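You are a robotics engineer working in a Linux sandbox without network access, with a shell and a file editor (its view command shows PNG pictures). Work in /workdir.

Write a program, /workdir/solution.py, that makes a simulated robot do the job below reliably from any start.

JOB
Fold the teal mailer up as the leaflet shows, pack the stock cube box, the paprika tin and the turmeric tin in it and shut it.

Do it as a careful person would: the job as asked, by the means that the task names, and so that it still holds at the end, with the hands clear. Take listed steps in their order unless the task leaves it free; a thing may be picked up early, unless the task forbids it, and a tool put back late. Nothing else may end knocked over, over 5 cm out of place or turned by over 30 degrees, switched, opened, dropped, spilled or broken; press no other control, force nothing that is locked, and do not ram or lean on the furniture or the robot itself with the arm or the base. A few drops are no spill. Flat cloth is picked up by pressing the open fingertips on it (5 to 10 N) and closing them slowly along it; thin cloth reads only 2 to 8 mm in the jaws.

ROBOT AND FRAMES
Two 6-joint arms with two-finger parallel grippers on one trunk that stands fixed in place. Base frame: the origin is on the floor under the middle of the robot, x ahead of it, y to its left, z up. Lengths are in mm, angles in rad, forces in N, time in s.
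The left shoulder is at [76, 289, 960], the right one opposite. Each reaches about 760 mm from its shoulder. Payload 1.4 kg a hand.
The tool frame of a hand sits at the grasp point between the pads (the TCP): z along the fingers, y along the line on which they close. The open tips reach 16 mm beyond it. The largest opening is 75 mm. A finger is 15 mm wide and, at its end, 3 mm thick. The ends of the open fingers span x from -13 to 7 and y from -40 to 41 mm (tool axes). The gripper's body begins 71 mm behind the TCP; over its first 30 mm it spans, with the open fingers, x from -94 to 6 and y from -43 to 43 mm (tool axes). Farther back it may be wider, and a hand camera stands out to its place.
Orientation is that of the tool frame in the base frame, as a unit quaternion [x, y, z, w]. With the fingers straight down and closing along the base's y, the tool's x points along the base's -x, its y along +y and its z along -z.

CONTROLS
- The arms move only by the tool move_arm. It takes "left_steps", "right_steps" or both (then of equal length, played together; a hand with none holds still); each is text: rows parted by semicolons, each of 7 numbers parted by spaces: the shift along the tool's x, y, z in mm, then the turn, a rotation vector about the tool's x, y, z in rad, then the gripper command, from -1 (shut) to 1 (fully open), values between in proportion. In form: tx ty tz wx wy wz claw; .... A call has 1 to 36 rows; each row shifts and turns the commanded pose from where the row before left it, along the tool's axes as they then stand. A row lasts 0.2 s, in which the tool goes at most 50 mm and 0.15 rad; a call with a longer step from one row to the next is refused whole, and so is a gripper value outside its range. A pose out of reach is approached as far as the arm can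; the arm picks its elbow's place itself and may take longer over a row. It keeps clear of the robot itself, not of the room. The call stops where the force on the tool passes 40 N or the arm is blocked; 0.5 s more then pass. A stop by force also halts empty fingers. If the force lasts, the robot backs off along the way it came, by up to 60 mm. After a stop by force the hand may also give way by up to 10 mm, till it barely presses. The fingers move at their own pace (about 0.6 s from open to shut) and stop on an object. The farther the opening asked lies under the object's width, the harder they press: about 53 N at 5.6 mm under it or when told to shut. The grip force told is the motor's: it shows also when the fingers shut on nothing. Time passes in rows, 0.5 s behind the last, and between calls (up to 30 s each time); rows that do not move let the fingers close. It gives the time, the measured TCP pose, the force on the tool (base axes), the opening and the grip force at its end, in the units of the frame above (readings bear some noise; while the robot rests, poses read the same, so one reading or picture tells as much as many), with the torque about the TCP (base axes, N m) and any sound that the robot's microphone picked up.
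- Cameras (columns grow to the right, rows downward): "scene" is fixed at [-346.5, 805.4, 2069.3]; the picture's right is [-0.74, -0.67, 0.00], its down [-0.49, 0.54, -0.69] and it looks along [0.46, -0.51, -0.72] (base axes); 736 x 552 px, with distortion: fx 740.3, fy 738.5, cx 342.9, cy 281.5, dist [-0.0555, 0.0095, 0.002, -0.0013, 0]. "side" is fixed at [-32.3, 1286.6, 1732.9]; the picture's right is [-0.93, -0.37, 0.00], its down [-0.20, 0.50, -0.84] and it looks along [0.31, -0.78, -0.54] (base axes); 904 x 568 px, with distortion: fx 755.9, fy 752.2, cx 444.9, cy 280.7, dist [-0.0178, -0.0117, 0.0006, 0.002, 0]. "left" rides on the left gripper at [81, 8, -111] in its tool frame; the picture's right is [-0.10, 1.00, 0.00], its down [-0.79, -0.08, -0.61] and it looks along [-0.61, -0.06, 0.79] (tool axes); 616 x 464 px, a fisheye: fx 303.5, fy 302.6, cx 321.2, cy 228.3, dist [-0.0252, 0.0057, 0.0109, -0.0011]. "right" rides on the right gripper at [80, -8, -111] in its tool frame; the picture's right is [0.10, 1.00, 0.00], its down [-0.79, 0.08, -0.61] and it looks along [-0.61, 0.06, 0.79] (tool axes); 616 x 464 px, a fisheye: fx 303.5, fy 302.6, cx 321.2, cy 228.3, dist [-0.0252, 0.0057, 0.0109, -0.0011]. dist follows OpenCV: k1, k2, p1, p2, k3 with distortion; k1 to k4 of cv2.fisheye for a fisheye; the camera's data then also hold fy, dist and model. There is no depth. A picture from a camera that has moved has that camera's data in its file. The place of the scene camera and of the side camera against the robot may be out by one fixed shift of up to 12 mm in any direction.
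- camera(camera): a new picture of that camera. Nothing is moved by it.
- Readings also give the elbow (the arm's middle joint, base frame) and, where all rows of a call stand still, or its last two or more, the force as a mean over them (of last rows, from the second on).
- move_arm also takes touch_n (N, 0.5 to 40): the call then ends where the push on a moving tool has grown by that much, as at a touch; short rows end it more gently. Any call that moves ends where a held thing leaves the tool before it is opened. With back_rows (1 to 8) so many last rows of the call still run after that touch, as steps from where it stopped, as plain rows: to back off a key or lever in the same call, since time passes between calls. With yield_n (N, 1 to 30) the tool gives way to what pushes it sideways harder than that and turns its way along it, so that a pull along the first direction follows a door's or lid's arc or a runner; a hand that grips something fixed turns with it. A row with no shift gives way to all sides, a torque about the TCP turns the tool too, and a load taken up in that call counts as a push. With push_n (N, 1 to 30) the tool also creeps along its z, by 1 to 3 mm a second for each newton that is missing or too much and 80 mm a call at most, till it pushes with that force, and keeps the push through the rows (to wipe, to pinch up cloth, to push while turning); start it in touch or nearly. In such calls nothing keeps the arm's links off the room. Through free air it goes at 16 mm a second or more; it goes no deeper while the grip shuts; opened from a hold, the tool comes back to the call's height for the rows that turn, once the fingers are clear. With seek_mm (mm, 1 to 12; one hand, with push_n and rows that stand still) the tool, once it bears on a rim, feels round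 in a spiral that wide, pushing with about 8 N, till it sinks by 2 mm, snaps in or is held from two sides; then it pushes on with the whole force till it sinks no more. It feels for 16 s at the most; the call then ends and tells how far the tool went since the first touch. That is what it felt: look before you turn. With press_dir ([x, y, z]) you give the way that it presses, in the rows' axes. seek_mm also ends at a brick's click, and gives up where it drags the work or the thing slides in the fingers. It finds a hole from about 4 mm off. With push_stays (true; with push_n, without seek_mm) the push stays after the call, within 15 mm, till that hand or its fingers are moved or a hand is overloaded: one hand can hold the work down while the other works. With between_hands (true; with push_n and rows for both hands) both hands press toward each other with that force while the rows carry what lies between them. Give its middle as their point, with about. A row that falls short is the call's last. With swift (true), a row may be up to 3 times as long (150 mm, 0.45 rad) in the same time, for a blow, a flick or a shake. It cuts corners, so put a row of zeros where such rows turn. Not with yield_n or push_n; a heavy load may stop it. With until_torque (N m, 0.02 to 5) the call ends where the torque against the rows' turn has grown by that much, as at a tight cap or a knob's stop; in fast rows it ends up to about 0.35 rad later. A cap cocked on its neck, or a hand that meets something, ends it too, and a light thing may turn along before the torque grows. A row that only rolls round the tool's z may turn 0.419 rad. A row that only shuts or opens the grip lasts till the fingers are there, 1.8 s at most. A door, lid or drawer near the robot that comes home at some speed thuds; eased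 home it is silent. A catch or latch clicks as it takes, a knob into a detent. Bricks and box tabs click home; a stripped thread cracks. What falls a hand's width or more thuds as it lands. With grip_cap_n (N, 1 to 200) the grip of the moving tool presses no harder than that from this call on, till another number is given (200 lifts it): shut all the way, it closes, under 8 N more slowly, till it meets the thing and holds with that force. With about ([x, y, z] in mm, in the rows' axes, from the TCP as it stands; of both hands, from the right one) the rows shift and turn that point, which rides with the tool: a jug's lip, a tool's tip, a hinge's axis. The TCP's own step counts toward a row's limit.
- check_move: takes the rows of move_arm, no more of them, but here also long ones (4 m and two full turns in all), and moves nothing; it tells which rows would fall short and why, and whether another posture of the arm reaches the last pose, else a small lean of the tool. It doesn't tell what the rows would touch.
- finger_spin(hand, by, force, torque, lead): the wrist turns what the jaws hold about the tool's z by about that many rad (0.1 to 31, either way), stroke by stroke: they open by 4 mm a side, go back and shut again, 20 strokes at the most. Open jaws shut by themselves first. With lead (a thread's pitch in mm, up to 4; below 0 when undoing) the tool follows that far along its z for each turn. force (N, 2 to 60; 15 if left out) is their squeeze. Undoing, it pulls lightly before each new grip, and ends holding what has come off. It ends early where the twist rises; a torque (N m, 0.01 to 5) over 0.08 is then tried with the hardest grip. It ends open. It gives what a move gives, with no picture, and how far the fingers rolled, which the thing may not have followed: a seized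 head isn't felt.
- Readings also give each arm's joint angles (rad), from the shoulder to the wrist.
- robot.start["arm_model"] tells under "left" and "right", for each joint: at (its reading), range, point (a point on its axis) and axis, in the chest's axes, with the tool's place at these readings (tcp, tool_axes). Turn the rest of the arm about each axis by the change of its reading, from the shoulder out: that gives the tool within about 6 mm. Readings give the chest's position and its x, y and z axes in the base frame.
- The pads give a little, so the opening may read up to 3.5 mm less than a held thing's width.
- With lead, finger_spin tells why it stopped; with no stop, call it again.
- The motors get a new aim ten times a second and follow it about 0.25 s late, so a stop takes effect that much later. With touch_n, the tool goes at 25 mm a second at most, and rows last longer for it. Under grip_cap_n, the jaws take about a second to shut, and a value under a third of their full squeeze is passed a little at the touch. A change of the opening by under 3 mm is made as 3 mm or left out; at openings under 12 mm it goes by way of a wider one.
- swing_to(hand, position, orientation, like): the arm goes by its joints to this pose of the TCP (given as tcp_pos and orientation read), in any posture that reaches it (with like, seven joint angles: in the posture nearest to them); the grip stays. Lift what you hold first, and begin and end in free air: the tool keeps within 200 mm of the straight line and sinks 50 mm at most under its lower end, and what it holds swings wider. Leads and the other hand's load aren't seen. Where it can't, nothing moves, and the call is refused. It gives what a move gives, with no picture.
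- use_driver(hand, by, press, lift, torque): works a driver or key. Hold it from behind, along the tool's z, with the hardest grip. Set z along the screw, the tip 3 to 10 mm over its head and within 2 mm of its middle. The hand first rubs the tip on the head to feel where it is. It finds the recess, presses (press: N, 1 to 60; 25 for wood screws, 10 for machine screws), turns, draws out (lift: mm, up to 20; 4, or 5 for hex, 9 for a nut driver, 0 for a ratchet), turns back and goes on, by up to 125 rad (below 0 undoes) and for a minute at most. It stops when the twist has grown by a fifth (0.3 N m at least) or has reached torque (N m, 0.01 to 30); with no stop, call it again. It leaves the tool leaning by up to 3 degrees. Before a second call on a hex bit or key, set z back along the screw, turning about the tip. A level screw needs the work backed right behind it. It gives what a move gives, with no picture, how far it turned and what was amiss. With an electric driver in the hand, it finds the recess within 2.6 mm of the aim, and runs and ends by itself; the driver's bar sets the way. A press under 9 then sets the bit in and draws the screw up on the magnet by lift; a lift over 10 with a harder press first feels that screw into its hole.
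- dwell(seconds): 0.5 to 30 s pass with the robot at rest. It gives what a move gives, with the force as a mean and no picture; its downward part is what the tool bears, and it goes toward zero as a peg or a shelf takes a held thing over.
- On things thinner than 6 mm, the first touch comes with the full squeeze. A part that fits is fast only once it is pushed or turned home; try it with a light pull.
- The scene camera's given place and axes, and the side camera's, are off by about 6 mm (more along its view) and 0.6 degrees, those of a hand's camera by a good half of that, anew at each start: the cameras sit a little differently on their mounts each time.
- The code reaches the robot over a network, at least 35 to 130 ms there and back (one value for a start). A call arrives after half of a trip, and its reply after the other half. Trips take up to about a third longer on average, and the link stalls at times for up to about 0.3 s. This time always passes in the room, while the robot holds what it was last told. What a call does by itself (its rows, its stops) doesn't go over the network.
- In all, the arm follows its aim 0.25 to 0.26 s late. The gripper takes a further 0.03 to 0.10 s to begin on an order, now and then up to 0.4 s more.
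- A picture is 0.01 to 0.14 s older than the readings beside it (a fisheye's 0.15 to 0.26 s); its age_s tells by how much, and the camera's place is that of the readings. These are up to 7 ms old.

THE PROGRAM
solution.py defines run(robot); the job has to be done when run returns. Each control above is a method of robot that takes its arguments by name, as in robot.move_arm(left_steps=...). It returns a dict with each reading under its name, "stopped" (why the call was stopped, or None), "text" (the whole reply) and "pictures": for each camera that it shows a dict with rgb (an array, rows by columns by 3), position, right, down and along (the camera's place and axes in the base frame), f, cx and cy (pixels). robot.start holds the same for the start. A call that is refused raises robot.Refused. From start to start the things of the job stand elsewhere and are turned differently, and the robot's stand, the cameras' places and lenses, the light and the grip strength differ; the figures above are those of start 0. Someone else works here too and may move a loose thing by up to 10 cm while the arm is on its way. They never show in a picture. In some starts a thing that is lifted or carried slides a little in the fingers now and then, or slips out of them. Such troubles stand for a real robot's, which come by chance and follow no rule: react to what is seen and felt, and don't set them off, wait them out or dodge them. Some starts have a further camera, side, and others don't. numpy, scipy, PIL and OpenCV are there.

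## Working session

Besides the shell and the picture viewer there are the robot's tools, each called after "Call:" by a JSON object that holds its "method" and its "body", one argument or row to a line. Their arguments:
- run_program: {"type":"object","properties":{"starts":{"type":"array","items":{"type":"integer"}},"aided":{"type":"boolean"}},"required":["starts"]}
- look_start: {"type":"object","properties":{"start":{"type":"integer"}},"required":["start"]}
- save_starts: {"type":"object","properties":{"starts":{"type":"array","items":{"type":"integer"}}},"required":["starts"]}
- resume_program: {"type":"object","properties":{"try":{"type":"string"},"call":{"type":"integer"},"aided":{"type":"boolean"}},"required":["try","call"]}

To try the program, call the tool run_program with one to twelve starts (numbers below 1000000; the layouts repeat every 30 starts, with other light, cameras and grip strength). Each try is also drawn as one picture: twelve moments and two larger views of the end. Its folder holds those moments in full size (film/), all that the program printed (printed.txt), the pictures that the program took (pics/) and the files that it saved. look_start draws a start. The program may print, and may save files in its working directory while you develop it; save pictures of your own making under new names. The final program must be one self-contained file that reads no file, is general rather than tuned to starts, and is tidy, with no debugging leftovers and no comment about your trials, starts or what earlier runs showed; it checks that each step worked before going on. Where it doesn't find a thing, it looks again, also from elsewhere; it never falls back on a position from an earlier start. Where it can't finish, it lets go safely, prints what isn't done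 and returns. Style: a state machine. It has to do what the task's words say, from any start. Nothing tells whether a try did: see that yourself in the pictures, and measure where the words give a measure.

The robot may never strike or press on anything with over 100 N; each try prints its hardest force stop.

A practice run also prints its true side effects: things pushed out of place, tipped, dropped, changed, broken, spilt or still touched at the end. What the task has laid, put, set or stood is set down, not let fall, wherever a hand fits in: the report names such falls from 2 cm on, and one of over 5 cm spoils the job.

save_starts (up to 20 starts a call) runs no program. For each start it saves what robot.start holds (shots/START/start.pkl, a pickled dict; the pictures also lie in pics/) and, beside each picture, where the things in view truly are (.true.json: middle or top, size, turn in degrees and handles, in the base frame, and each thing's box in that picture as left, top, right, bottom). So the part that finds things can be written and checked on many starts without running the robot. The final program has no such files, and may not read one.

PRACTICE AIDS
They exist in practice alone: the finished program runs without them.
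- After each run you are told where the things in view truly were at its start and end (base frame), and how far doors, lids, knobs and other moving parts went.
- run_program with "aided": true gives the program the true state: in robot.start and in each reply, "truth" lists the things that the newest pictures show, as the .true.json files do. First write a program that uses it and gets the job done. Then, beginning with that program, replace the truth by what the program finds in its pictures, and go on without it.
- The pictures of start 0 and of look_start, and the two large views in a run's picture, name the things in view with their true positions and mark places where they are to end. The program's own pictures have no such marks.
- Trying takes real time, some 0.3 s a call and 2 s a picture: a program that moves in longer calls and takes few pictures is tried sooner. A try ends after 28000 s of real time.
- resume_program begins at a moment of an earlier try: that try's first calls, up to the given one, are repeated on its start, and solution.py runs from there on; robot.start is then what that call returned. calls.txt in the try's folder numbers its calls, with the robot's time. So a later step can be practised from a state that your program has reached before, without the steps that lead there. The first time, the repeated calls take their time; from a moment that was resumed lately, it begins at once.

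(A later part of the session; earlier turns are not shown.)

```bash
cd /workdir && cat src/h_folds.py
```

```text
# ---------------------------------------------------------------- the folds


def springs_to(angle):
    """Where a crease comes to rest after it has been held at an angle."""
    return max(0.0, 0.62 * angle - 6)


def resists(mailer, name, length, start):
    """Torque in N mm with which a crease of some length, at rest at a start angle, pushes back."""
    return length * np.clip(0.06 * (mailer.angles[name] - start), 0.0, 1.6)


class Folds(Hands):

    def __init__(self, body):
        super().__init__(body)
        self.unrolled, self.latched = set(SIDE), set()

    def shift_to(self, place):
        """Take the mailer to another place, or as far towards it as the hands can."""
        a = self.mailer.angles
        movers = [self.carry_to] * int(a['back'] > 70) + [self.drag_to] * int(max(a['left outer'], a['right outer']) < 15)
        for share, mover in product((1, 0.6, 0.3), movers):
            with suppress(Cramped):
                return mover(self.mailer.place + share * (place - self.mailer.place))
        raise Trouble('the mailer cannot be moved')

    def drag_to(self, goal, press=5):
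        """Slide the mailer to another place with the shut tips of both hands on its flat sides."""
        m, arms = self.mailer, self.body.arms

        def build(m, p):
            stops = stops_to(m, goal, p, 5)
            return [(stop, {hand: Step(touching(attitude(stops[2], s * p[hand + ' heading'], p[hand + ' back'], s * p[hand + ' out']),
                                                stop.spot('floor', p[hand + ' u'], s * p[hand + ' v'], 3.0), -UP), -press * UP, 0.0)
                            for hand, s in SIDE.items()}) for stop in stops]
        free = {'heading': (-35, 35), 'back': (-8, 15), 'out': (5 + 0.2 * m.angles['back'], 15), 'u': (0, 12), 'v': (130, 14)}
        moments = self.plan_move([(build, {**{f'{hand} {name}': value for hand in SIDE for name, value in free.items()}, **BOW})])
        path = [steps for _, steps in moments]
        self.arrive({hand: Step(shifted(drawn_back(step.T, 40), 8 * UP), width=0.0) for hand, step in path[0].items()})
        self.confirm()
        self.go({hand: [Step(shifted(step.T, 4 * UP), speed=70), Step(step.T, step.push[:3], speed=25)] for hand, step in path[0].items()})
        start = {hand: path[0][hand].tip(arms[hand].now) for hand in SIDE}
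        pull = {hand: 0.4 * press * capped(path[-1][hand].tip() - path[0][hand].tip(), 10) / 10 for hand in SIDE}
        for steps in path[1:] + path[-1:] * 2:
            self.go({hand: steps[hand].changed(force=pull[hand]) for hand in SIDE}, speed=45)
            lag = {hand: (steps[hand].tip() - path[0][hand].tip() + start[hand] - steps[hand].tip(arms[hand].now)) * LEVEL for hand in SIDE}
            self.note(f'lag {lag["left"][:2]} {lag["right"][:2]}')
            pull = {hand: capped(pull[hand] + 0.12 * lag[hand], press) for hand in SIDE}
        ends = {hand: shifted(path[-1][hand].T, -lag[hand]) for hand in SIDE}
        self.mailer = Mailer(moments[-1][0].place, m.angles)
        self.go({hand: [Step(T, -press * UP), Step(shifted(T, 5 * UP)), Step(shifted(drawn_back(T, 25), 12 * UP))] for hand, T in ends.items()})

    def pinch_wing(self, top=44, press=18):
        """Kink a flat wing up: one fingertip pins the lid behind the crease, the other pad lifts the wing's edge."""
        hand, name, s, length, wide = 'left', 'left wing', 1, 49, 68.0
        self.plan([self.raising()], mailer=self.mailer.bent({name: 18}))

        def way(facing):
            def build(m, p):
                out = m.way(0, s, 0)

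                def placed(behind, angle, gap=0.0):
                    dx = length * cosd(angle) + 1.5 * sind(angle) + behind + gap
                    dy = length * sind(angle) - 1.5 * cosd(angle) - 1.5 - (angle == 0)
                    width, lifted = np.hypot(dx, dy), angle > 0
                    y, z = facing * (out * dx + UP * dy) / width, (out * dy - UP * dx) / width
                    R = np.c_[np.cross(y, z), y, z] @ ry(-p['tilt'])
                    corner = vec(np.clip(0.5 + p['tilt'], -5, 6), -facing * (width / 2 + 3 * lifted), 16)
                    T = pose(R, m.spot('floor', 187, s * 87, 3.0) - (behind + 3 * lifted) * out - R @ corner)
                    return m.bent({name: angle}, (name,)), Step(T, -press * UP, width - 3 * (gap == 0), -facing * width * (0.5 if lifted else 0.05))
                (flat, seat), room = placed(wide - length - 5.5, 0, 5.5), wide - length - 10
                path = [(flat, Step(shifted(seat.T, 40 * UP), width=wide)), (flat, seat), placed(room, 0)]
                path += [placed(room * (1 - top * t / 50), top * t) for t in (0.25, 0.5, 0.75, 1)] + [placed(room * (1 - top / 50), 0.45 * top)]
                return [(bent, {hand: step}) for bent, step in path]
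            return build, {'tilt': (18, 14)}
        above, seat, pinch, *lift, lower = steps = [steps[hand] for _, steps in self.plan([way(s), way(-s)], False)]
        self.make_room(hand, steps)
        self.arrive({hand: above})
        self.confirm()
        seat.speed, lower = 15, lower.changed(force=6 * UP)
        for step in lift + [lower]:
            step.width = length - 12
        self.go({hand: [Step(shifted(seat.T, 4 * UP), width=wide), seat]}, speed=60)
        self.go({hand: [pinch] * 4}, grip_cap_n=15)
        self.note(f'shut w{self.body[hand].width:.1f}')
        self.go({hand: lift}, spin=0.4, grip_cap_n=10)
        self.note(f'lifted w{self.body[hand].width:.1f}')
        if self.body[hand].width > length - 9:
            self.body.dwell(4)
        self.go({hand: lower}, spin=0.5)
        loose = Step(lower.T, lower.push[:3], min(75.0, self.body[hand].width + 3), lower.push[3])
        self.go({hand: [loose, loose, Step(shifted(lower.T, 6 * UP), speed=100), Step(shifted(lower.T, 40 * UP), width=75.0)]}, grip_cap_n=GRIP)
        self.mailer = Mailer(self.mailer.place, {**self.mailer.angles, name: 0.55 * top - 6})

    def raise_back(self):
        self.fold(self.plan([self.raising()]), 8, 12)

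    def raising(self, top=112):
        """One finger slides under the kinked left wing. Held lightly by that wing, the lid takes the back wall up."""
        wing, start, wide = 'left wing', self.mailer.angles['back'], 36.0

        def build(m, p):
            kink = p['kink'] if start < 12 else max(self.mailer.angles[wing], p['kink'] - start)

            def placed(angle, lid=0.0, width=0.0, push=0.0):
                bent = m.bent({'back': angle, 'lid': lid, wing: kink}, (wing,))
                lean = np.interp(angle, (p['pivot'], top), (p['lean'], p['end lean']))
                T = bent.fold(wing) @ pose(edgewise(lean, -1), (p['along'], 129, max(1.5, width / 2)))
                return bent, Step(T, push * bent.inward('lid'), width)
            level, near = m.bent({}, (wing,)), placed(start, width=wide)[1]
            if start < 12:
                T, out = shifted(near.T, (TABLE - lowest(near.T, wide)) * UP), -unit(near.T[:3, 2] * LEVEL)
                inward = [(level, Step(shifted(T, mm * out + w * UP), width=wide, speed=speed))
                          for mm, w, speed in ((30, 35, None), (32, 7, None), (32, -3, 12), (31, 2.5, 20), (16, 2.5, 25), (0, 2.5, 25))]
            else:
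                near = near.changed(-8 * level.inward(wing))
                inward = [(level, Step(drawn_back(near.T, 45), width=wide)), (level, near)]
            inward += [placed(start, width=width) for width in (20.0, 0.0)]
            bearing = [placed(angle, np.interp(angle - start, (0, 30), (0, 10)), push=np.interp(angle - start, (0, 30), (0, 2.5)))
                       for angle in np.linspace(start, top, int((top - start) / 16) + 2)[1:]]
            outward = [placed(top + t * (springs_to(top) - top), 10 * (1 - t)) for t in (0.33, 0.67, 1)]
            bent, last = outward[-1]
            outward += [(bent, Step(drawn_back(last.T, mm), width=width)) for mm, width in ((0, 15.0), (0, 30.0), (45, 30.0))]
            return Script('left', on_floor(m, p, p['hold v']), inward, bearing, outward)
        return build, {'lean': (110, 12), 'end lean': (40, 15), 'pivot': (30, 12), 'along': (186, 3), 'kink': (31, 3),
                       'hold u': (5, 4), 'hold v': (10, 20), **holder('right', -90, -42, 18, (15, 8, 10))}

    def press_back(self, top=158):
        """Bend the back wall far over, so that it stays upright. The lid comes to lean on the hand that holds the front."""
        start, soft = self.mailer.angles['back'], ('left back ear', 'left wing')
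        foremost = -105 if self.mailer.angles['front'] < 10 else -42

        def build(m, p):
            def lying(lean, skew):
                return m.frame[:3, :3] @ rz(-skew) @ rx(-lean) @ rz(p['roll']) @ DOWN
            first, last, bearing = lying(p['lean'], p['skew']), lying(p['end lean'], p['end skew']), []
            for angle, r in ((start, 85), (72, 83), (86, 76), (102, 66), (115, 57), (126, 52), (136, 51), (146, 51), (top, 51)):
                bent = m.bent({'back': angle, 'lid': 0.1 * max(0, r - 58) - 1.5 * max(0, angle - p['give'])}, soft + ('lid',) * (r > 58))
                T = touching(between(first, last, (angle - 80) / 50), bent.spot('lid' if r > 58 else 'back', 59 + r, 66), bent.inward('back'))
                push = (resists(bent, 'back', 190, start - 14) / r * bent.inward('back') if angle < 140 else
                        m.way(-5, 0, -np.interp(angle, (146, top), (13, 16))))
                if angle > start + 6 or not bearing:
                    bearing.append((bent, Step(T, push, 0.0)))
            near = shifted(bearing[0][1].T, -24 * m.inward('back'))
            inward = [(m.bent({}, soft), Step(T, width=0.0)) for T in (drawn_back(near, 100), near)]
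            rest = m.bent({'back': springs_to(top)}, soft)
            outward = [(bent, Step(step.T, 0.3 * step.push[:3], 0.0)) for bent, step in bearing[-2::-1]
                       if bent.angles['back'] > rest.angles['back']]
            clear = touching(first, rest.spot('back', 59 + 80, 70, -18), rest.inward('back'))
            outward += [(rest, Step(drawn_back(clear, mm), width=0.0)) for mm in (0, 100)]
            return Script('left', holding(m, p, max(foremost, p['hold u']), 66 - p['apart']), inward, bearing, outward)
        free = {'lean': (67, 6), 'skew': (-15, 6), 'roll': (-2, 6), 'end lean': (47, 8), 'end skew': (15, 8), 'give': (147, 4),
                'hold u': (foremost + 18, 16), 'apart': (28, 13), **holder('right', -95, -45, 13, (20, 8, 14))}
        self.fold(self.plan([(build, free)]), 14)

    def kink(self, name, top):
        """Give a flat wall a set: one hand pins it to the table, the other tips the mailer up by its flap."""
        rest, front = springs_to(top), name == 'front'

        def way(hand, facing):
            s, other = SIDE[hand], OTHER[hand]

            def build(m, p):
                clear, _, pin = holding(m, p, *((-75, s * p['along']) if front else (-p['along'], s * 120)))
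                tipped = [m.tipped(name, angle) for angle in (*np.linspace(0, top, 4), (top + rest) / 2, rest)]
                level = m.bent({name: rest}, (name, 'flap'))
                return [(stop, {hand: step, other: grip}) for stop, step, grip in
                        zip([m, *tipped, level, level], [clear] + [pin] * 6 + [clear] * 2, by_flap(other, facing, p, tipped + [level]))]
            free = ({'along': (70, 10), **holder(hand, 10, -34, 42, (45, 12, 8)), 'grip lean': (80, 20), 'grip v': (48, 10)} if front else
                    {'along': (12, 10), **holder(hand, 0, -24, 46, (30, 12, 8)), 'grip lean': (70, 20), 'grip v': (50, 10)})
            return build, free
        hands = ('left', 'right') if front else (name.split()[0],)
        moments = self.plan([way(hand, facing * SIDE[hand]) for facing in (1, -1) for hand in hands])
        hand, other = moments[0][1]
        clear, pin = moments[0][1][hand], moments[1][1][hand]
        near, (above, *held, down, away) = Step(shifted(pin.T, 4 * UP), speed=70), [steps[other].T for _, steps in moments]
        self.arrive(moments[0][1])
        self.confirm()
        self.take(other, held[0])
        self.go({hand: [near, pin]})
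        self.go({other: held[1:4], hand: pin}, speed=80, spin=0.35)
        self.note(f'tipped F{self.body[hand].force}')
        self.body.dwell(5)
        self.go({other: held[4:], hand: pin}, speed=80, spin=0.35)
        self.go({hand: [near, clear]})
        self.note('free')
        self.go({other: down}, speed=80, spin=0.35)
        self.release(other, down, away)
        self.mailer = Mailer(self.mailer.place, moments[-1][0].angles)

    def press_front(self, top=158, wide=66.0):
        """One hand stands behind the back wall. The other, with its fingers side by side, pushes the front wall's edge up and far over."""
        start = self.mailer.angles['front']

        def way(hand, v):
            s = SIDE[hand]

            def build(m, p):
                def placed(angle, off=0.0):
                    bent = m.bent({'front': angle}, ('front',))
                    lean = np.interp(angle, (50, 100, 145), (p['back'], p['mid back'], p['end back']))
                    face, aim = max(angle, 90 + WEDGE + lean), np.interp(angle, (30, 60, 90, 120, 140, top), (102, 110, 116, 122, 135, top))
                    overlap = np.interp(angle, (30, 125), (14, 10))
                    corner = bent.spot('front', -117, -s * v) + m.frame[:3, :3] @ ry(face) @ vec(overlap, 0, -off) + m.way(np.interp(angle, (80, 125), (2, 9)) * (off == 0), 0, 0)
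                    push = np.interp(angle, (125, 140, 155), (resists(bent, 'front', 190, start - 3) / 55 / cosd(aim - angle), 11, 17))
                    T = pose(attitude(m, 0, lean, 0), corner) @ pose(p=(5, 0, -16))
                    return bent, Step(T, (off == 0) * push * m.way(sind(aim), 0, cosd(aim)), wide)
                near = placed(start, 8)[1]
                inward = [(m, Step(shifted(near.T, m.way(*by)), width=wide)) for by in ((-12, 0, 45), (0, 0, 0))]
                bearing = [placed(angle) for angle in np.linspace(start, top, int((top - start) / 15) + 2)]
                rest = springs_to(top)
                outward = [(bent, step.changed(force=-0.7 * step.push[:3])) for bent, step in bearing[-2::-1] if bent.angles['front'] > rest]
                bent, clear = placed(rest, 14)
                outward += [(bent, clear), (bent, Step(shifted(clear.T, m.way(-12, 0, 40)), width=wide))]
                return Script(hand, holding(m, p, 68, -s * min(85, v + p['apart']), 0.0), inward, bearing, outward, brace=0.8)
            return build, {'back': (-12, 6), 'mid back': (-12, 6), 'end back': (-28, 10), 'apart': (10, 10),
                           **holder(OTHER[hand], -35, 18, 47, (25, 12, 10))}
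        self.fold(self.plan([way(hand, v) for v in (16, 52) for hand in SIDE]), 14)

    def turn_ear(self, hand, end, top=145):
        name, s, e = f'{hand} {end} ear', SIDE[hand], 1 if end == 'back' else -1
        start = self.mailer.angles[name]

        def build(m, p):
            def lying(lean, skew):
                return m.frame[:3, :3] @ rz(-s * e * skew) @ rx(-s * lean) @ rz(s * p['roll']) @ DOWN
            first, last = lying(p['lean'], p['skew']), lying(p['end lean'], p['end skew'])

            def placed(angle, off=0.0):
                bent = m.bent({name: angle}, (name,))
                point = bent.spot(name, e * (59 + np.interp(angle, (80, top), (p['height'], 14))), s * (95 + 42), -off)
                T = touching(between(first, last, angle / top), point, bent.inward(name))
                return bent, Step(T, (off == 0) * resists(bent, name, 55, start - 10) / 42 * bent.inward(name), 0.0)
            bearing = [placed(angle) for angle in np.linspace(start, top, int((top - start) / 20) + 2)]
            near = shifted(bearing[0][1].T, e * m.way(15 + 18 * sind(max(0, -start)), 0, 0) if start < 20 else -14 * m.inward(name))
            inward = [(m, Step(drawn_back(near, mm), width=0.0)) for mm in (60, 30, 0)]
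            outward = [placed(angle, 3) for angle in np.linspace(top - 10, springs_to(top), 3)] + [placed(springs_to(top), 15)]
            outward.append((outward[-1][0], Step(drawn_back(outward[-1][1].T, 60), width=0.0)))
            return Script(hand, on_floor(m, p, -s * p['apart']), inward, bearing, outward)
        free = {'lean': (48, 12), 'skew': (15 - 12 * e, 15), 'roll': (22, 25), 'end lean': (47 + 4 * e, 15), 'end skew': (-10 - 28 * e, 20),
                'height': (24, 3), 'hold u': (0, 10), 'apart': (35, 15), **holder(OTHER[hand], -82, -9, 22)}
        self.fold(self.plan([(build, free)]), 6)

    def roll_side(self, hand):
        """Lift a side over its ears, roll its inner wall down with one finger while the other backs it, and snap it home."""
        s, angles = SIDE[hand], self.mailer.angles
        outer, top, inner = (f'{hand} {part}' for part in ('outer', 'top', 'inner'))
        soft = (outer, top, inner, f'{hand} front ear', f'{hand} back ear')
        first, kink = min(angles[outer] + 2, 80), angles[top] + angles[inner]

        def build(m, p):
            def shaped(up, over):
                strip = np.interp(over, (0, 30, 80, 114, 146, 180), (0, 15, 66, 92, 90, 79))
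                return m.bent({outer: up, top: strip, inner: over - strip}, soft)

            def lying(lean, tilt):
                return m.frame[:3, :3] @ rx(-s * lean) @ ry(tilt) @ DOWN
            low, u, bearing, sprung = lying(p['lean'], p['low tilt']), p['u'], [], kink > 45
            for up in np.linspace(first, 88, int((88 - first) / 15) + 2):
                if sprung:
                    bent = m.bent({outer: up}, soft)
                    T = touching(lying(max(38, 100 - up), p['tilt']), bent.spot(outer, u, s * (98.2 + 42)), bent.inward(outer), 75.0, s)
                    bearing.append((bent, Step(T, min(3.0, 1 + (up - first) / 15) * bent.inward(outer), 75.0, s * 37.5)))
                else:
                    bent = shaped(up, kink + np.interp(up, (first, first + 15, first + 75), (0, 6, 18)))
                    R = between(lying(40, p['tilt']), low, np.interp(up, (40, 88), (1, 0)))
                    T = touching(R, bent.spot(inner, u, s * (163.2 + 38)), bent.inward(inner))
                    bearing.append((bent, Step(beneath(T, bent, inner), min(2.5, 1 + (up - first) / 15) * bent.inward(inner), 0.0)))
            T = shifted(bearing[0][1].T, -8 * m.inward(outer if sprung else inner))
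            T = shifted(T, max(0, TABLE + 5 - lowest(T, 75.0 * sprung)) * UP)
            inward = [(m.bent({}, soft), Step(shifted(T, m.way(0, s * v, w)), width=75.0 * sprung)) for v, w in ((45, 40), (30, 12 * sprung), (0, 0))]
            for over, lean, r, gap in ((25, 38, 38, 12), (44, 35, 35, 10), (62, 31, 31, 8), (80, 25, 27, 5), (98, 18, 25, 3), (114, 10, 25, 2),
                                       (130, 4, 28, 1), (144, 0, 33, 1), (154, 0, 38, 1), (166, 0, 39, 0), (180, 0, 39, 0)):
                bent, R = shaped(90, over), lying(lean, p['tilt'])
                point = bent.spot(inner, u, s * (163.2 + r + 10 * (sprung and r < 30)))
                width = min(75, (99.7 + gap - (point - m.frame[:3, 3]) @ m.way(0, s, 0)) / cosd(lean))
                T = touching(R, point, bent.inward(inner), width, -s)
                down = np.interp(over, (50, 80, 115, 154, 180), (2, 4, 5.5, 5, 3))
                if over > min(kink + 12, 90):
                    bearing.append((bent, Step(T, m.way(0, -2.5 * s * (over < 100), -down), width, -s * width / 2)))
            done = shaped(90, 180)
            T = pose(R, done.spot('floor', u, s * 95, 23)) @ pose(p=-TIP)
            if kink > 150:
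                inward, bearing = [(done, Step(drawn_back(T, mm), width=50.0)) for mm in (60, 0)], []
            snapped = about(T @ pose(p=TIP - (0, 0, 26)), m.way(s, 0, 0), 13) @ T
            outward = [(done, Step(T, width=26.0))] * 3 + [(done, Step(drawn_back(T, 70), width=26.0))]
            return Script(hand, on_floor(m, p, -s * p['apart']), inward, bearing + [(done, Step(T, width=0.0))], outward,
                          finish=[(done, Step(snapped, width=10.0))])
        free = {'lean': (48, 6), 'low tilt': (-8, 15), 'tilt': (-27, 10), 'u': (0, 6), 'hold u': (-3, 12), 'apart': (44, 15),
                **holder(OTHER[hand], -78, -12, 27)}
        script, clicks = self.plan([(build, free)]), self.body.clicks + 2
        self.unrolled.discard(hand)
        self.fold(script, lambda hand, hold: self.snap(hand, hold, clicks))
        if self.body.clicks >= clicks:
            self.latched.add(hand)

    def snap(self, hand, hold, clicks):
        """Squeeze the rolled wall and rock its top inward till its tabs have clicked home. Gives where the fingertips held it."""
        arm, axis = self.body[hand], self.mailer.way(SIDE[hand], 0, 0)
        for _ in range(3):
            T = arm.now
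            self.go({hand: [Step(T, width=0.0)] * 3, OTHER[hand]: hold})
            self.note(f'squeezed w{arm.width:.1f}')
            if arm.width < 12:
                break
        for grip, angle in product((GRIP, 55), (0, 7, 13, 19, 25)):
            rocked = Step(about(T @ pose(p=TIP - (0, 0, 26)), axis, angle) @ T, -(4 + angle / 4) * UP, 0.0)
            if self.body.clicks < clicks and (angle or grip > GRIP) and self.in_way(hand, [rocked]) > -10:
                with suppress(Trouble):
                    self.go({hand: [rocked if angle else Step(T, width=14.0)] * 2, OTHER[hand]: hold}, grip_cap_n=grip)
                self.note(f'rocked {angle} w{arm.width:.1f} gap {self.in_way(hand, [rocked]):.0f}')
        return carry(T, TIP)

    def twist(self, hands, name, top, lid=0.0):
        """Take a wing or the flap between the fingers and turn it about its crease, while the lid leans by some angle."""
        start, upright = self.mailer.angles[name], self.mailer.angles['lid']
        rest = start + np.sign(top - start) * springs_to(abs(top - start))
        back = upright + np.sign(lid) * springs_to(abs(lid))

        def way(hand, facing):
            s = SIDE[hand]

            def build(m, p):
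                grip = pose(edgewise(s * p['lean'], facing), (265, s * p['along'], 1.5) if name == 'flap' else (p['along'], s * 118, 1.5))

                def placed(angle, leaning, width=0.0, away=0.0):
                    bent = m.bent({name: angle, 'lid': leaning}, (name,))
                    return bent, Step(drawn_back(bent.fold(name) @ grip, away), width=width)
                inward = [placed(start, upright, 45.0, 50)] + [placed(start, upright, width) for width in (45.0, 15.0, 0.0)]
                bearing = [placed(start + (top - start) * t, upright + lid * t) for t in np.linspace(0, 1, int(abs(top - start) / 22) + 2)]
                outward = [placed((top + rest) / 2, (upright + lid + back) / 2), placed(rest, back), placed(rest, back, 15.0),
                           placed(rest, back, 30.0), placed(rest, back, 30.0, 50)]
                return Script(hand, on_floor(m, p, -s * p['apart']), inward, bearing, outward)
            free = ({'lean': (42, 10), 'along': (70, 4), 'apart': (22, 12), **holder(OTHER[hand], 0, -31, 2)} if name == 'flap' else
                    {'lean': (36, 20), 'along': (188, 5), 'apart': (32, 12), **holder(OTHER[hand], -80, -11, 22)})
            return build, {**free, 'hold u': (-3, 10)}
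        self.fold(self.plan([way(hand, facing * SIDE[hand]) for facing in (1, -1) for hand in hands]), 5)

    def crimp_wing(self, hand):
        """One finger sweeps a wing over; then both press it flat against the lid."""
        name, s = f'{hand} wing', SIDE[hand]
        start, lid = self.mailer.angles[name], self.mailer.angles['lid']

        def build(m, p):
            def placed(angle, push=1, free=0.0):
                bent = m.bent({name: angle, 'lid': np.interp(angle - start, (0, 20, 90), (lid, max(lid + 4, 6), max(lid + 2, 3)))}, (name, 'lid'))
                normal, lean = bent.inward(name), np.interp(angle, (60, 150), (p['lean'], 0))
                r, gap = np.interp(angle, (30, 80, 130), (41, 38, 34)), np.interp(angle, (0, 60, 100, 130), (25, 12, 5, 0))
                force = push * resists(bent, name, 103, start - 8) / 38 * (normal + bent.inward('lid') * max(0, -cosd(angle)))
                return bent, astride(bent, name, r, s * p['along'], lean, p['tilt'], s, gap + 2 * free, force).changed(-free * normal)
            bearing = [placed(angle) for angle in np.linspace(start, 170, int((170 - start) / 20) + 2)]
            (bent, flat), near, (rest, clear) = bearing[-1], placed(start, 0, 10)[1], placed(103, 0, 10)
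            inward = [(m, Step(drawn_back(near.T, 55), width=near.width)), (m.bent({}, (name,)), near)]
            outward = [placed(140, 0, 2), (rest, clear), (rest, Step(drawn_back(clear.T, 55), width=clear.width))]
            return Script(hand, on_floor(m, p, -s * p['apart']), inward, bearing + [(bent, Step(flat.T, width=0.0))], outward)
        free = {'tilt': (47, 8), 'along': (-172, 3), 'lean': (10, 6), 'hold u': (-4, 10), 'apart': (30, 12), **holder(OTHER[hand], 0, -34, 2)}
        self.fold(self.plan([(build, free)]), 8)

    def tucking(self, hand):
        """One hand stands behind the box. The other, astride lid and flap, steers the flap in behind the front wall and takes the lid down."""
        s, lid, flap = SIDE[hand], self.mailer.angles['lid'], self.mailer.angles['flap']
        low = np.clip(lid / 35, 0, 1)
        folding = [(lid + more * (1 - 0.8 * low), fold, r, gap + 9 * low * (more > 0), 3 * low * (more > 0), down * (1 - low))
                   for more, fold, r, gap, down in ((0, flap, 36, 14, 0), (5, flap + 12, 36, 6, 1.5), (12, 101, 34, 3, 3.5))]
        folding += [(max(26, lid), 113, 32, 1 + 5 * low, 3 * low, 5 * (1 - low))]
        folding += [(angle, 115, r, 1, press, down) for angle, r, press, down in ((40, 31, 1, 6), (52, 30, 2, 6.5), (61, 29, 2.5, 7), (69, 26, 2.5, 7.5))
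                    if angle > lid + 6]

        def build(m, p):
            path = []
            for angle, fold, r, gap, press, down in folding:
                bent = m.bent({'lid': angle, 'flap': fold}, ('flap', 'lid'))
                step = astride(bent, 'flap', r, s * p['along'], max(14, angle - 12), p['tilt'], -s, gap)
                path.append((bent, Step(step.T, m.way(press, 0, -down), step.width, s * step.width / 2)))
            for angle, lean, width, press in ((76, 66, 54, 2), (82, 78, 60, 1), (88, 90, 68, 0)):
                bent = m.bent({'lid': angle, 'flap': 183 - angle}, ('flap', 'lid'))
                R = astride(bent, 'flap', 0, 0, lean, p['tilt'], -s, 0).T[:3, :3]
                T = touching(R, bent.spot('lid', 117 + 60, s * p['along']), bent.inward('lid'), width, s)
                path.append((bent, Step(T, m.way(press, 0, -9), width, s * width / 2)))
            near = path[0][1].changed(-8 * m.inward('flap'))
            inward = [(m, Step(drawn_back(near.T, 50), width=near.width)), (m, near)]
            outward = [(bent, Step(shifted(drawn_back(T, mm), 12 * UP), width=width)) for mm in (0, 50)]
            return Script(hand, holding(m, p, 68, s * p['along'], 0.0), inward, path, outward)
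        return build, {'tilt': (47, 12), 'along': (-20, 12), **holder(OTHER[hand], -16, 15, 44)}

    def tuck(self):
        self.fold(self.plan([self.tucking(hand) for hand in SIDE]), 8)

    def press_lid(self):
        start = min(self.mailer.angles['lid'], 85)

        def way(hand):
            def build(m, p):
                R = attitude(m, SIDE[hand] * p['heading'], p['back'], SIDE[hand] * p['out'])

                def placed(angle, push=0.0, off=0.0):
                    bent = m.bent({'lid': angle, 'flap': 180 - angle}, ('lid', 'flap'))
                    return bent, Step(touching(R, bent.spot('lid', 117 + 88, 0, -off), bent.inward('lid')), -push * UP, 0.0)
                bearing = [placed(start + (90 - start) * t, push) for t, push in ((0, 2), (0.35, 5), (0.7, 7), (1, 9), (1, 14))]
                return Script(hand, None, [placed(start, 0, 45), placed(start, 0, 8)], bearing, [placed(90, 0, 5), placed(90, 0, 60)])
            return build, {'heading': (-40, 30), 'back': (-5, 10), 'out': (10, 10)}
        self.fold_alone(self.plan([way(hand) for hand in SIDE], False), 10)
```

```bash
cd /workdir && cat src/c_arm.py src/f_room.py
```

```text
# ---------------------------------------------------------------- arms

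ERROR_SIZE = np.r_[np.radians([1.0, 1.5, 1.5, 3, 3, 5]), [4, 4, 4], np.radians([0.5, 0.5, 0.5]),
                   np.radians([0.01, 0.1, 0.2, 0.4, 0.4, 0.1]), np.radians([0.08] * 6)]


class Trouble(Exception):
    """A step did not work out."""


class Arm:
    """One arm with its calibration. Poses are true poses; joint angles are the motors' readings."""

    def __init__(self, hand, reading):
        self.hand = hand
        self.chain = Chain(SIDE[hand])
        self.errors = np.zeros(len(ERROR_SIZE))
        self.mount = MOUNTS[hand]
        self.note(reading)
        self.rebase()
        self.claw = float(np.clip(self.width / 37.5 - 1, -1, 1))

    def note(self, reading):
        self.read = pose(Rotation.from_quat(reading[self.hand + '_orientation']).as_matrix(),
                         reading[self.hand + '_tcp_pos'])
        self.q = np.delete(reading[self.hand + '_joint angles'], 2)
        self.width = reading[self.hand + '_gripper_width']
        self.force = vec(*reading[self.hand + '_ft_force'])

    def rebase(self):
        """Take the place where the arm stands for its command."""
        self.sent, self.aim = self.read, self.q.copy()
        self.lead, self.push, self.torque = np.zeros(6), np.zeros(4), np.zeros(6)

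    def strain(self):
        """On which side of its play each joint lies, from -1 to 1."""
        return np.clip((self.chain.solve(self.sent) - self.q - self.torque / STIFFNESS) / (0.5 * FRICTION), -1, 1)

    def stand(self, errors):
        return pose(p=self.chain.shoulder) @ nudge(errors[6:12]) @ pose(p=-self.chain.shoulder)

    def true_pose(self, q, strain, errors=None, load=None):
        e = self.errors if errors is None else errors
        load = self.chain.load(q) if load is None else load
        return self.stand(e) @ self.chain.forward(q + e[:6] + e[12:18] * load + e[18:] * strain)[0]

    def joints_for(self, T, sag=True):
        e = self.errors
        q = self.chain.solve(inverse(self.stand(e)) @ T) - e[:6]
        return q - e[12:18] * self.chain.load(q) if sag else q

    @property
    def now(self):
        return self.true_pose(self.q - FLEX * self.torque, self.strain())

    @property
    def meant(self):
        return self.true_pose(self.aim, np.zeros(6))

    def order(self, q, push):
        """The pose to command so that the joints come to q while the fingertips push with a force."""
        self.lead = np.clip(self.lead + (q - self.aim) / np.radians(0.12), -1, 1)
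        self.aim, self.push = q, push
        self.torque = self.chain.torques(q, push)
        return self.chain.forward(q + (FRICTION - self.errors[18:]) * self.lead + self.torque * (1 / STIFFNESS + FLEX))[0]


class Step:
    """A waypoint: a tool pose, the force that the fingertips exert there, and the opening in mm."""

    def __init__(self, T, push=(0, 0, 0), width=None, offset=0.0, speed=None):
        self.T, self.push, self.width, self.speed = T, vec(*push, offset), width, speed

    def changed(self, shift=0.0, force=0.0):
        return Step(pose(self.T[:3, :3], self.T[:3, 3] + shift), self.push[:3] + force, self.width, self.push[3], self.speed)

    def towards(self, other, t):
        push = self.push + t * (other.push - self.push)
        return Step(blend(self.T, other.T, t), push[:3], self.width + t * (other.width - self.width), push[3], other.speed)

    def tip(self, T=None):
        return carry(self.T if T is None else T, TIP + (0, self.push[3], 0))


class Body:
    """Both arms, moved along paths of true poses."""

    def __init__(self, robot):
        self.robot = robot
        self.reading = robot.start
        self.arms = {hand: Arm(hand, robot.start) for hand in SIDE}
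        self.sounds, self.clicks = [], 0

    def __getitem__(self, hand):
        return self.arms[hand]

    def hear(self, reading):
        self.reading = reading
        for arm in self.arms.values():
            arm.note(reading)
        heard = [line for line in reading['text'].split('\n') if 'heard' in line]
        self.sounds += heard
        self.clicks += ' '.join(heard).count('click')

    def dwell(self, seconds):
        self.hear(self.robot.dwell(seconds=seconds))

    def play(self, rows, **options):
        """Play rows of (joints, push, claw) for one hand or both. Something slipping from the fingers does not end them."""
        orders = [{hand: (arm.order(*rows[hand][i][:2]), rows[hand][i][2]) if hand in rows else (arm.sent, arm.claw)
                   for hand, arm in self.arms.items()} for i in range(len(next(iter(rows.values()))))]
        slips = 0
        while orders:
            text, left_after = {hand: [] for hand in SIDE}, []
            while len(left_after) < 36 and (not left_after or left_after[-1]):
                rest = left_after[-1] if left_after else orders
                gaps = [apart(self[hand].sent, T) for hand, (T, _) in rest[0].items()]
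                parts = int(max(max(mm / 48, rad / 0.145) for mm, rad in gaps)) + 1
                for hand, (T, claw) in rest[0].items():
                    arm, T = self[hand], blend(self[hand].sent, T, 1 / parts)
                    D = inverse(arm.sent) @ T
                    text[hand].append(' '.join(f'{v:.5f}' for v in (*D[:3, 3], *rotvec(D[:3, :3]), claw)))
                    arm.sent, arm.claw = T, claw
                left_after.append(rest[parts == 1:])
            self.hear(self.robot.move_arm(**{hand + '_steps': ';'.join(text[hand]) for hand in SIDE}, **options))
            short = [line for line in self.reading['text'].split('\n') if 'out of reach' in line]
            stop = short[0] if short else self.reading['stopped']
            slipped = re.search(r'row (\d+).*left the tool', stop or '')
            if slipped and slips < 5:
                slips, orders = slips + 1, ([orders] + left_after)[int(slipped[1]) - 1]
                for arm in self.arms.values():
                    arm.sent = arm.read
            elif stop:
                for hand, arm in self.arms.items():
                    if f'({hand} hand): the arm was blocked' in stop and arm.torque.any():
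                        arm.chain.most_give = max(68.0, arm.chain.most_give - 8)
                    arm.rebase()
                raise Trouble(stop)
            else:
                orders = left_after[-1]

    def move(self, paths, speed=90, spin=0.6, by_joints=False, **options):
        """Take hands through lists of waypoints, in step with each other."""
        paths = {hand: [s if isinstance(s, Step) else Step(s) for s in (p if isinstance(p, list) else [p])]
                 for hand, p in paths.items()}
        rows = {hand: [] for hand in paths}
        last = {hand: (self[hand].meant, self[hand].aim, self[hand].push, self[hand].claw) for hand in paths}
        for i in range(max(map(len, paths.values()))):
            goals = {hand: path[min(i, len(path) - 1)] for hand, path in paths.items()}
            count = 1
            for hand, goal in goals.items():
                mm, rad = apart(last[hand][0], goal.T)
                newton = np.linalg.norm((goal.push - last[hand][2])[:3])
                pace = goal.speed or speed
                count = max(count, int(np.ceil(max((mm + newton) / pace, rad / spin, newton / 15) / 0.2)) + 3 * by_joints)
            for hand, goal in goals.items():
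                T, q, push, claw = last[hand]
                end = self[hand].joints_for(goal.T)
                shut = claw if goal.width is None else float(np.clip(goal.width / 37.5 - 1, -1, 1))
                for t in np.arange(1, count + 1) / count:
                    joints = q + (end - q) * t * t * (3 - 2 * t) if by_joints else self[hand].joints_for(blend(T, goal.T, t))
                    if leeway(joints) < min(0.0, leeway(q)):
                        raise Trouble(f'the {hand} hand cannot reach {np.round(goal.T[:3, 3])}')
                    rows[hand].append((joints, push + (goal.push - push) * t, claw + (shut - claw) * t))
                last[hand] = (goal.T, end, goal.push, shut)
        self.play(rows, **options)

    def look(self, camera):
        view = View(self.robot.camera(camera=camera)['pictures'][camera])
        view.name = camera
        if camera in SIDE:
            arm = self[camera]
            view.q, view.strain, view.width = arm.q.copy(), arm.strain(), arm.width
            view.pose = arm.now @ arm.mount
        return view


# ---------------------------------------------------------------- keeping clear

def block(xs, ys, zs):
    return list(product(xs, ys, zs))


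def faces(corners):
    return np.unique(ConvexHull(corners).equations.round(4), axis=0)


FINGERTIP = np.array(block((-5, 6), (0, 3), (16,)), float)
FINGER = np.vstack([FINGERTIP, block((-33, 6), (0, 10), (-21,)), block((-75, 6), (0, 26), (-62,)), block((-75, 6), (0, 26), (-71,))])
WEDGE = 37.0
PALM = np.array(block((-94, -60, -27, 6), (-43, 0, 43), (-56, -101)), float)
CAMERA = np.array(block((74, 102), (-20, 0, 20), (-95, -138)) + block((0,), (-8, 8), (-117, -130)), float)
SOLIDS = [faces(FINGER), faces(PALM), faces(CAMERA)]
FINGER_SKIN = np.vstack([FINGER[k:k + 4] + t * (FINGER[k + 4:k + 8] - FINGER[k:k + 4]) for k in (0, 4) for t in (0.25, 0.5, 0.75, 1)])
FINGER_BALLS = np.array([(4, 1, 18, 5), (5, 10, -21, 5), (-33, 10, -17, 5), (-4, 27, -62, 5),
                         (-62, 17, -47, 6), (-93, 18, -58, 5)], float)
HAND_BALLS = np.array([(x, s * y, z, r) for s in (-1, 1) for x, y, z, r in
                       ((1, 38, -80, 4), (-93, 32, -79, 7), (-40, 42, -89, 6), (-22, 12, -86, 26), (-66, 12, -86, 26))]
                      + [(90, 0, -126, 18), (86, 0, -102, 9), (48, 0, -123, 9), (17, 0, -124, 8),
                         (-45, 0, -122, 32), (-45, 0, -157, 32)], float)
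WRIST_BALLS = np.array([(17, 7, 1538, 41), (-46, 1, 1541, 36), (13, 0, 1482, 47)], float)
FOREARM_BALLS = np.array([(15, -6, 1467, 44), (31, -3, 1422, 28), (28, 0, 1390, 30), (28, 0, 1360, 31),
                          (33, -10, 1310, 34), (38, -30, 1266, 40)], float)
UPPER_BALLS = np.array([(80, 0, 960, 48), (78, 0, 1011, 48), (80, 4, 1075, 48), (86, 4, 1132, 47), (75, 28, 1237, 88)], float)
RADII = np.concatenate([b[:, 3] for b in (UPPER_BALLS, FINGER_BALLS, FINGER_BALLS, HAND_BALLS, WRIST_BALLS, FOREARM_BALLS)])
TRUNK_FRONT, TRUNK_HIGH = 161.0, 867.0
CLEARANCE = vec(2, 16, 14, 16, 18, 18, 14, 8)
EXCUSED, REGAINED = vec(0.5, 0.5, 0.5, 0.1, 0.05, 0.05, 0.5, 0.5), vec(30, 30, 30, 40, 50, 50, 30, 30)


def on_hand(T, width, finger, body):
    """Points of both fingers and of the hand's body, for a stack of poses and openings."""
    local = np.vstack([finger, finger * (1, -1, 1), body])
    side = np.r_[np.ones(len(finger)), -np.ones(len(finger)), np.zeros(len(body))]
    return carry(T, local) + (width[:, None] * side / 2)[..., None] * T[:, None, :3, 1]


def balls(chain, q, width):
    """Centres of the balls that stand for an arm and its hand, for a stack of joint angles and openings."""
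    moved = chain.links(q)
    upper, wrist, forearm = (carry(moved[link], (part[:, :3] + (0, 300, 0)) * (1, chain.side, 1))
                             for link, part in ((1, UPPER_BALLS), (3, WRIST_BALLS), (2, FOREARM_BALLS)))
    return np.concatenate([upper, on_hand(moved[5] @ chain.tool, width, FINGER_BALLS[:, :3], HAND_BALLS[:, :3]), wrist, forearm], 1)


def distances(a, b):
    squares = (a * a).sum(-1)[..., None] + (b * b).sum(-1)[..., None, :] - 2 * a @ b.swapaxes(-1, -2)
    return np.sqrt(np.maximum(squares, 0))


def gap_between(a, b):
    """The distance of two arms. The robot's guard keeps well away from the elbows."""
    radii = np.r_[RADII[:-1], 105]
    return (distances(a, b) - radii[:, None] - radii).min((-1, -2))


def gap_to_points(T, width, points, ease):
    """The hand's distance from points; near the fingertips, which are meant to touch, it counts as more."""
    P = T[:3, :3].T @ (points - T[:3, 3]).T
    P = P[:, (np.abs(P[1]) < 85) & (np.abs(P[0]) < 125) & (P[2] < 40) & (P[2] > -165)]
    if not P.size:
        return 25.0
    Q = np.array([P[0], np.abs(P[1]) - width / 2, P[2]])
    gaps = [(F[:, :3] @ X + F[:, 3:]).max(0) for X, F in zip((Q, P, P), SOLIDS)]
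    gaps[0] += np.maximum(0, ease * (1 - np.sqrt(Q[0] ** 2 + Q[1] ** 2 + (Q[2] - TIP[2]) ** 2) / 32))
    return min(g.min() for g in gaps)


def outside(a, b):
    """Signed distance from a square corner, given the distances from its two sides."""
    return np.hypot(np.maximum(a, 0), np.maximum(b, 0)) + np.minimum(np.maximum(a, b), 0)


def gap_to_trunk(centres):
    """An arm's distance from the trunk, from the mast on it, and from its own upper arm."""
    x, y, z = np.moveaxis(centres, -1, 0)
    trunk = (np.minimum(outside(x - TRUNK_FRONT, z - TRUNK_HIGH) - 4, np.hypot(x + 25, y) - 30) - RADII).min(-1)
    own = distances(centres[..., :5, :], centres[..., 5:33, :]) - RADII[:5, None] - RADII[5:33]
    return np.minimum(trunk, own.min((-1, -2)) - 5)


def gap_to_limits(q):
    """An arm's margin from its joints' limits and from its full stretch, in mm. Passing them counts fourfold."""
    bend = q[..., 2] - 0.24
    gap = np.minimum(120 * leeway(q), 64.5 * bend * np.where(bend > 0, bend, 2) - 3)
    return np.minimum(gap, 4 * gap)


def strangeness(x):
    """The misfit of a value that lies x spreads from the usual."""
    return x * np.sqrt(0.25 + x * x / 4)


class Blocked(Trouble):
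    """A hand finds no way to a place."""


class Thing:
    """An upright prism: the pose of its middle, its half sizes, and a radius by which its outline is rounded out."""

    def __init__(self, T, half, radius=0.0):
        self.T, self.half, self.radius = T, vec(*half), radius

    def at(self, T):
        return Thing(T, self.half, self.radius)

    def gap_in_plan(self, points):
        d = np.abs((points[..., :2] - self.T[:2, 3]) @ self.T[:2, :2]) - self.half[:2]
        return outside(d[..., 0], d[..., 1]) - self.radius

    def gap(self, points):
        return outside(self.gap_in_plan(points), np.abs(points[..., 2] - self.T[2, 3]) - self.half[2])


class Room:
    """What the arms have to keep clear of: the leaflet beyond far, the table from its edge on, and the things on it."""

    def __init__(self, body):
        self.body = body
        self.edge, self.far = 0.0, 900.0
        self.board, self.goods, self.in_hand = None, {}, None

    @property
    def things(self):
        return [thing for name, thing in (('board', self.board), *self.goods.items()) if thing and name != self.in_hand]

    def gaps(self, hand, T, q, width, mailers, ease):
        """For a stack of poses the margins in mm (joint limits, trunk, leaflet, table, mailer, things), and the arm's balls."""
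        centres = balls(self.body[hand].chain, q, width)
        card = [min(gap_to_points(T[k], width[k], m.cloud, ease) - 1.5, (distances(centres[k, -11:], m.tall) - RADII[-11:, None]).min(initial=25))
                for k, m in enumerate(mailers)]
        skin = on_hand(T, width, np.vstack([FINGERTIP, FINGER_SKIN]), np.vstack([PALM, CAMERA]))
        things = np.min([thing.gap(skin).min(1) for thing in self.things] + [np.full(len(T), 25.0)], 0)
        leaflet = (self.far + 0.4 * (centres[..., 2] - TABLE) - centres[..., 0] - RADII).min(1) + 5
        table = on_hand(T, width, FINGER[4:], np.vstack([PALM, CAMERA]))[..., 2].min(1) - TABLE - 3
        return np.c_[gap_to_limits(q), gap_to_trunk(centres), leaflet, table, card, things], centres

    def ordered(self, hand, steps):
        """The arm's balls at the poses that are commanded for steps, which is what the robot's own guard goes by."""
        arm = self.body[hand]
        q = arm.joints_for(np.array([step.T for step in steps]), False)
        q = q + arm.chain.torques(q, np.array([step.push for step in steps])) * (1 / STIFFNESS + FLEX)
        return balls(arm.chain, q, np.array([step.width for step in steps]))

    def standing(self, hand):
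        """The balls of an arm at rest: where it is, and where it is commanded to be."""
        arm = self.body[hand]
        return balls(arm.chain, np.array([arm.aim, arm.chain.solve(arm.sent)]), np.full(2, arm.width))

    def berth(self, mailer):
        """How well the mailer lies: on the table, and clear of the leaflet and of the board."""
        if mailer.berth is None:
            points = mailer.bent({}).cloud[::2]
            low = points[points[:, 2] < TABLE + 45]
            mailer.berth = min(mailer.place[0] - self.edge - 32, self.far + 8 - points[:, 0].max(),
                               mailer.place[1] - self.board.T[1, 3] - 60, self.board.gap_in_plan(low).min() - 8)
        return mailer.berth

    def margins(self, moments):
        """A row of margins for each moment, which is a mailer and the steps that one hand or both are at."""
        out, both, arms = np.full((len(moments), 16), 25.0), [len(steps) == 2 for _, steps in moments], []
        for column, hand in zip((0, 7), SIDE):
            rows = [k for k, (_, steps) in enumerate(moments) if hand in steps]
            if rows:
                steps = [moments[k][1][hand] for k in rows]
                T, width = np.array([step.T for step in steps]), np.array([step.width for step in steps])
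                gaps, centres = self.gaps(hand, T, self.body[hand].joints_for(T, False), width, [moments[k][0] for k in rows], 20.0)
                orders, tips = self.ordered(hand, steps), carry(T, TIP)
                gaps[:, 1] = np.minimum(gaps[:, 1], gap_to_trunk(orders))
                pressing = np.array([step.push[2] < -max(4, np.hypot(*step.push[:2])) for step in steps])
                out[rows, column:column + 7] = np.c_[gaps, np.where(pressing, tips[:, 0] - self.edge - 4, 25)]
                arms.append(np.array([centres, orders])[:, np.take(both, rows)])
        if any(both):
            out[both, 14] = gap_between(*arms).min(0) - 8
        out[:, 15] = [self.berth(mailer) for mailer, _ in moments]
        return out

    def best(self, build, free, first=None, tries=4, enough=5.0):
        """Choose free values, given as (usual, spread), so that the moments built from them keep clear.
        Gives a cost, the hands' least margin and the values."""
        (usual, spread), rng = np.array(list(free.values()), float).T, np.random.default_rng(0)

        def tried(x):
            margins = self.margins(list(build(dict(zip(free, usual + spread * x)))))
            tight = np.maximum(0, 14 - margins.ravel()) / 7
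            misfit = np.r_[strangeness(x), tight * (0.25 + 0.5 * tight) * (4 / (3 + len(margins))) ** 0.5]
            return misfit @ misfit, margins[:, :-1].min(), x, misfit

        def descend(x):
            now, damping, stalls = tried(x), 0.3, 0
            while now[0] > 0.3 and stalls < 2:
                before, _, x, misfit = now
                steps = rng.choice((-0.08, 0.08), len(x))
                slopes = np.array([tried(x + dx)[3] - misfit for dx in np.diag(steps)]) / steps[:, None]
                for _ in range(4):
                    trial = tried(x - capped(np.linalg.solve(slopes @ slopes.T + damping * np.eye(len(x)), slopes @ misfit), 1.5))
                    if trial[0] < before:
                        now, damping = trial, damping / 2.5
                        break
                    damping = min(5 * damping, 100)
                stalls += now[0] > 0.96 * before
            return now
        found = descend(([(first or {}).get(key, value[0]) for key, value in free.items()] - usual) / spread)
        for _ in range(tries - 1):
            if found[0] > enough:
                found = min(found, descend(0.6 * found[2] + 0.7 * rng.normal(size=len(free))), key=lambda end: end[0])
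        return found[0], found[1], dict(zip(free, usual + spread * found[2]))

    def route(self, hand, goal, width, mailer, load=0.0):
        """Poses by which a hand, with a load of some radius, gets to a goal by its joints: trees grow from both ends till they meet."""
        arm, other, rng = self.body[hand], self.standing(OTHER[hand]), np.random.default_rng(0)
        ends = np.array([arm.aim, arm.joints_for(goal)])
        sag = [end - arm.joints_for(arm.true_pose(end, np.zeros(6)), False) for end in ends]

        def placed(q):
            return arm.true_pose(q, np.zeros(6))

        def margins(q):
            T, found = arm.stand(arm.errors) @ arm.chain.forward(q + arm.errors[:6] - np.mean(sag, 0))[0], []
            for opening in {round(width / 4) * 4, round(arm.width / 4) * 4}:
                gaps, centres = self.gaps(hand, T, q, np.full(len(q), opening), [mailer] * len(q), 0.0)
                if load:
                    gaps[:, 4] = np.minimum(gaps[:, 4], distances(T[:, :3, 3], mailer.cloud).min(1) - load)
                    gaps[:, 5] = np.min([gaps[:, 5]] + [thing.gap(T[:, :3, 3]) - load for thing in self.things], 0)
                found.append(np.c_[gaps, gap_between(centres[:, None], other) - 6])
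            return np.min(found, 0)
        at_ends = margins(ends) - 2

        def reach(a, b):
            count = 1 + int(np.abs(b - a).max() / 0.05)
            for first in range(0, count, 12):
                q = a + (b - a) * np.arange(first + 1, min(first + 12, count) + 1)[:, None] / count
                eased = [least + REGAINED * np.maximum(0, np.abs(q - end).max(1)[:, None] - EXCUSED) for end, least in zip(ends, at_ends)]
                blocked = (margins(q) < np.minimum(CLEARANCE, np.minimum(*eased))).any(1)
                if blocked.any():
                    return (first + blocked.argmax()) / count
            return 1.0
        trees, path = ([[ends[0]]], [[ends[1]]]), list(ends) if reach(*ends) == 1 else None
        for attempt in range(0 if path else 900):
            k = attempt % 2
            branch = trees[k][int(len(trees[k]) * rng.random() ** 0.6)]
            T = placed(branch[-1])
            R = between(T[:3, :3], placed(ends[1 - k])[:3, :3], rng.uniform(-0.5, 0.6))
            q = arm.joints_for(pose(R, T[:3, 3] + rng.normal(size=3) * 70 + (0, 40 * SIDE[hand], 40)))
            if len(branch) == 1 and attempt % 6 < 4:
                q = arm.joints_for(pose(T[:3, :3], T[:3, 3] + rng.normal(size=3) * 15 + rng.random(2) @ [-90 * T[:3, 2], (0, 0, 90)]))
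            q = branch[-1] + reach(branch[-1], q) * (q - branch[-1])
            if np.abs(q - branch[-1]).max() > 0.08:
                trees[k].append(branch + [q])
                near = min(trees[1 - k], key=lambda way: np.linalg.norm(way[-1] - q))
                if reach(q, near[-1]) == 1:
                    path = (branch + [q] + near[::-1])[::1 - 2 * k]
                    break
        if path is None:
            raise Blocked(f'no clear way for the {hand} hand')
        vias, i = [], 0
        while i < len(path) - 1:
            i = next(n for n in range(len(path) - 1, i, -1) if n == i + 1 or reach(path[i], path[n]) == 1)
            vias.append(placed(path[i]))
        return vias[:-1] + [goal]
```

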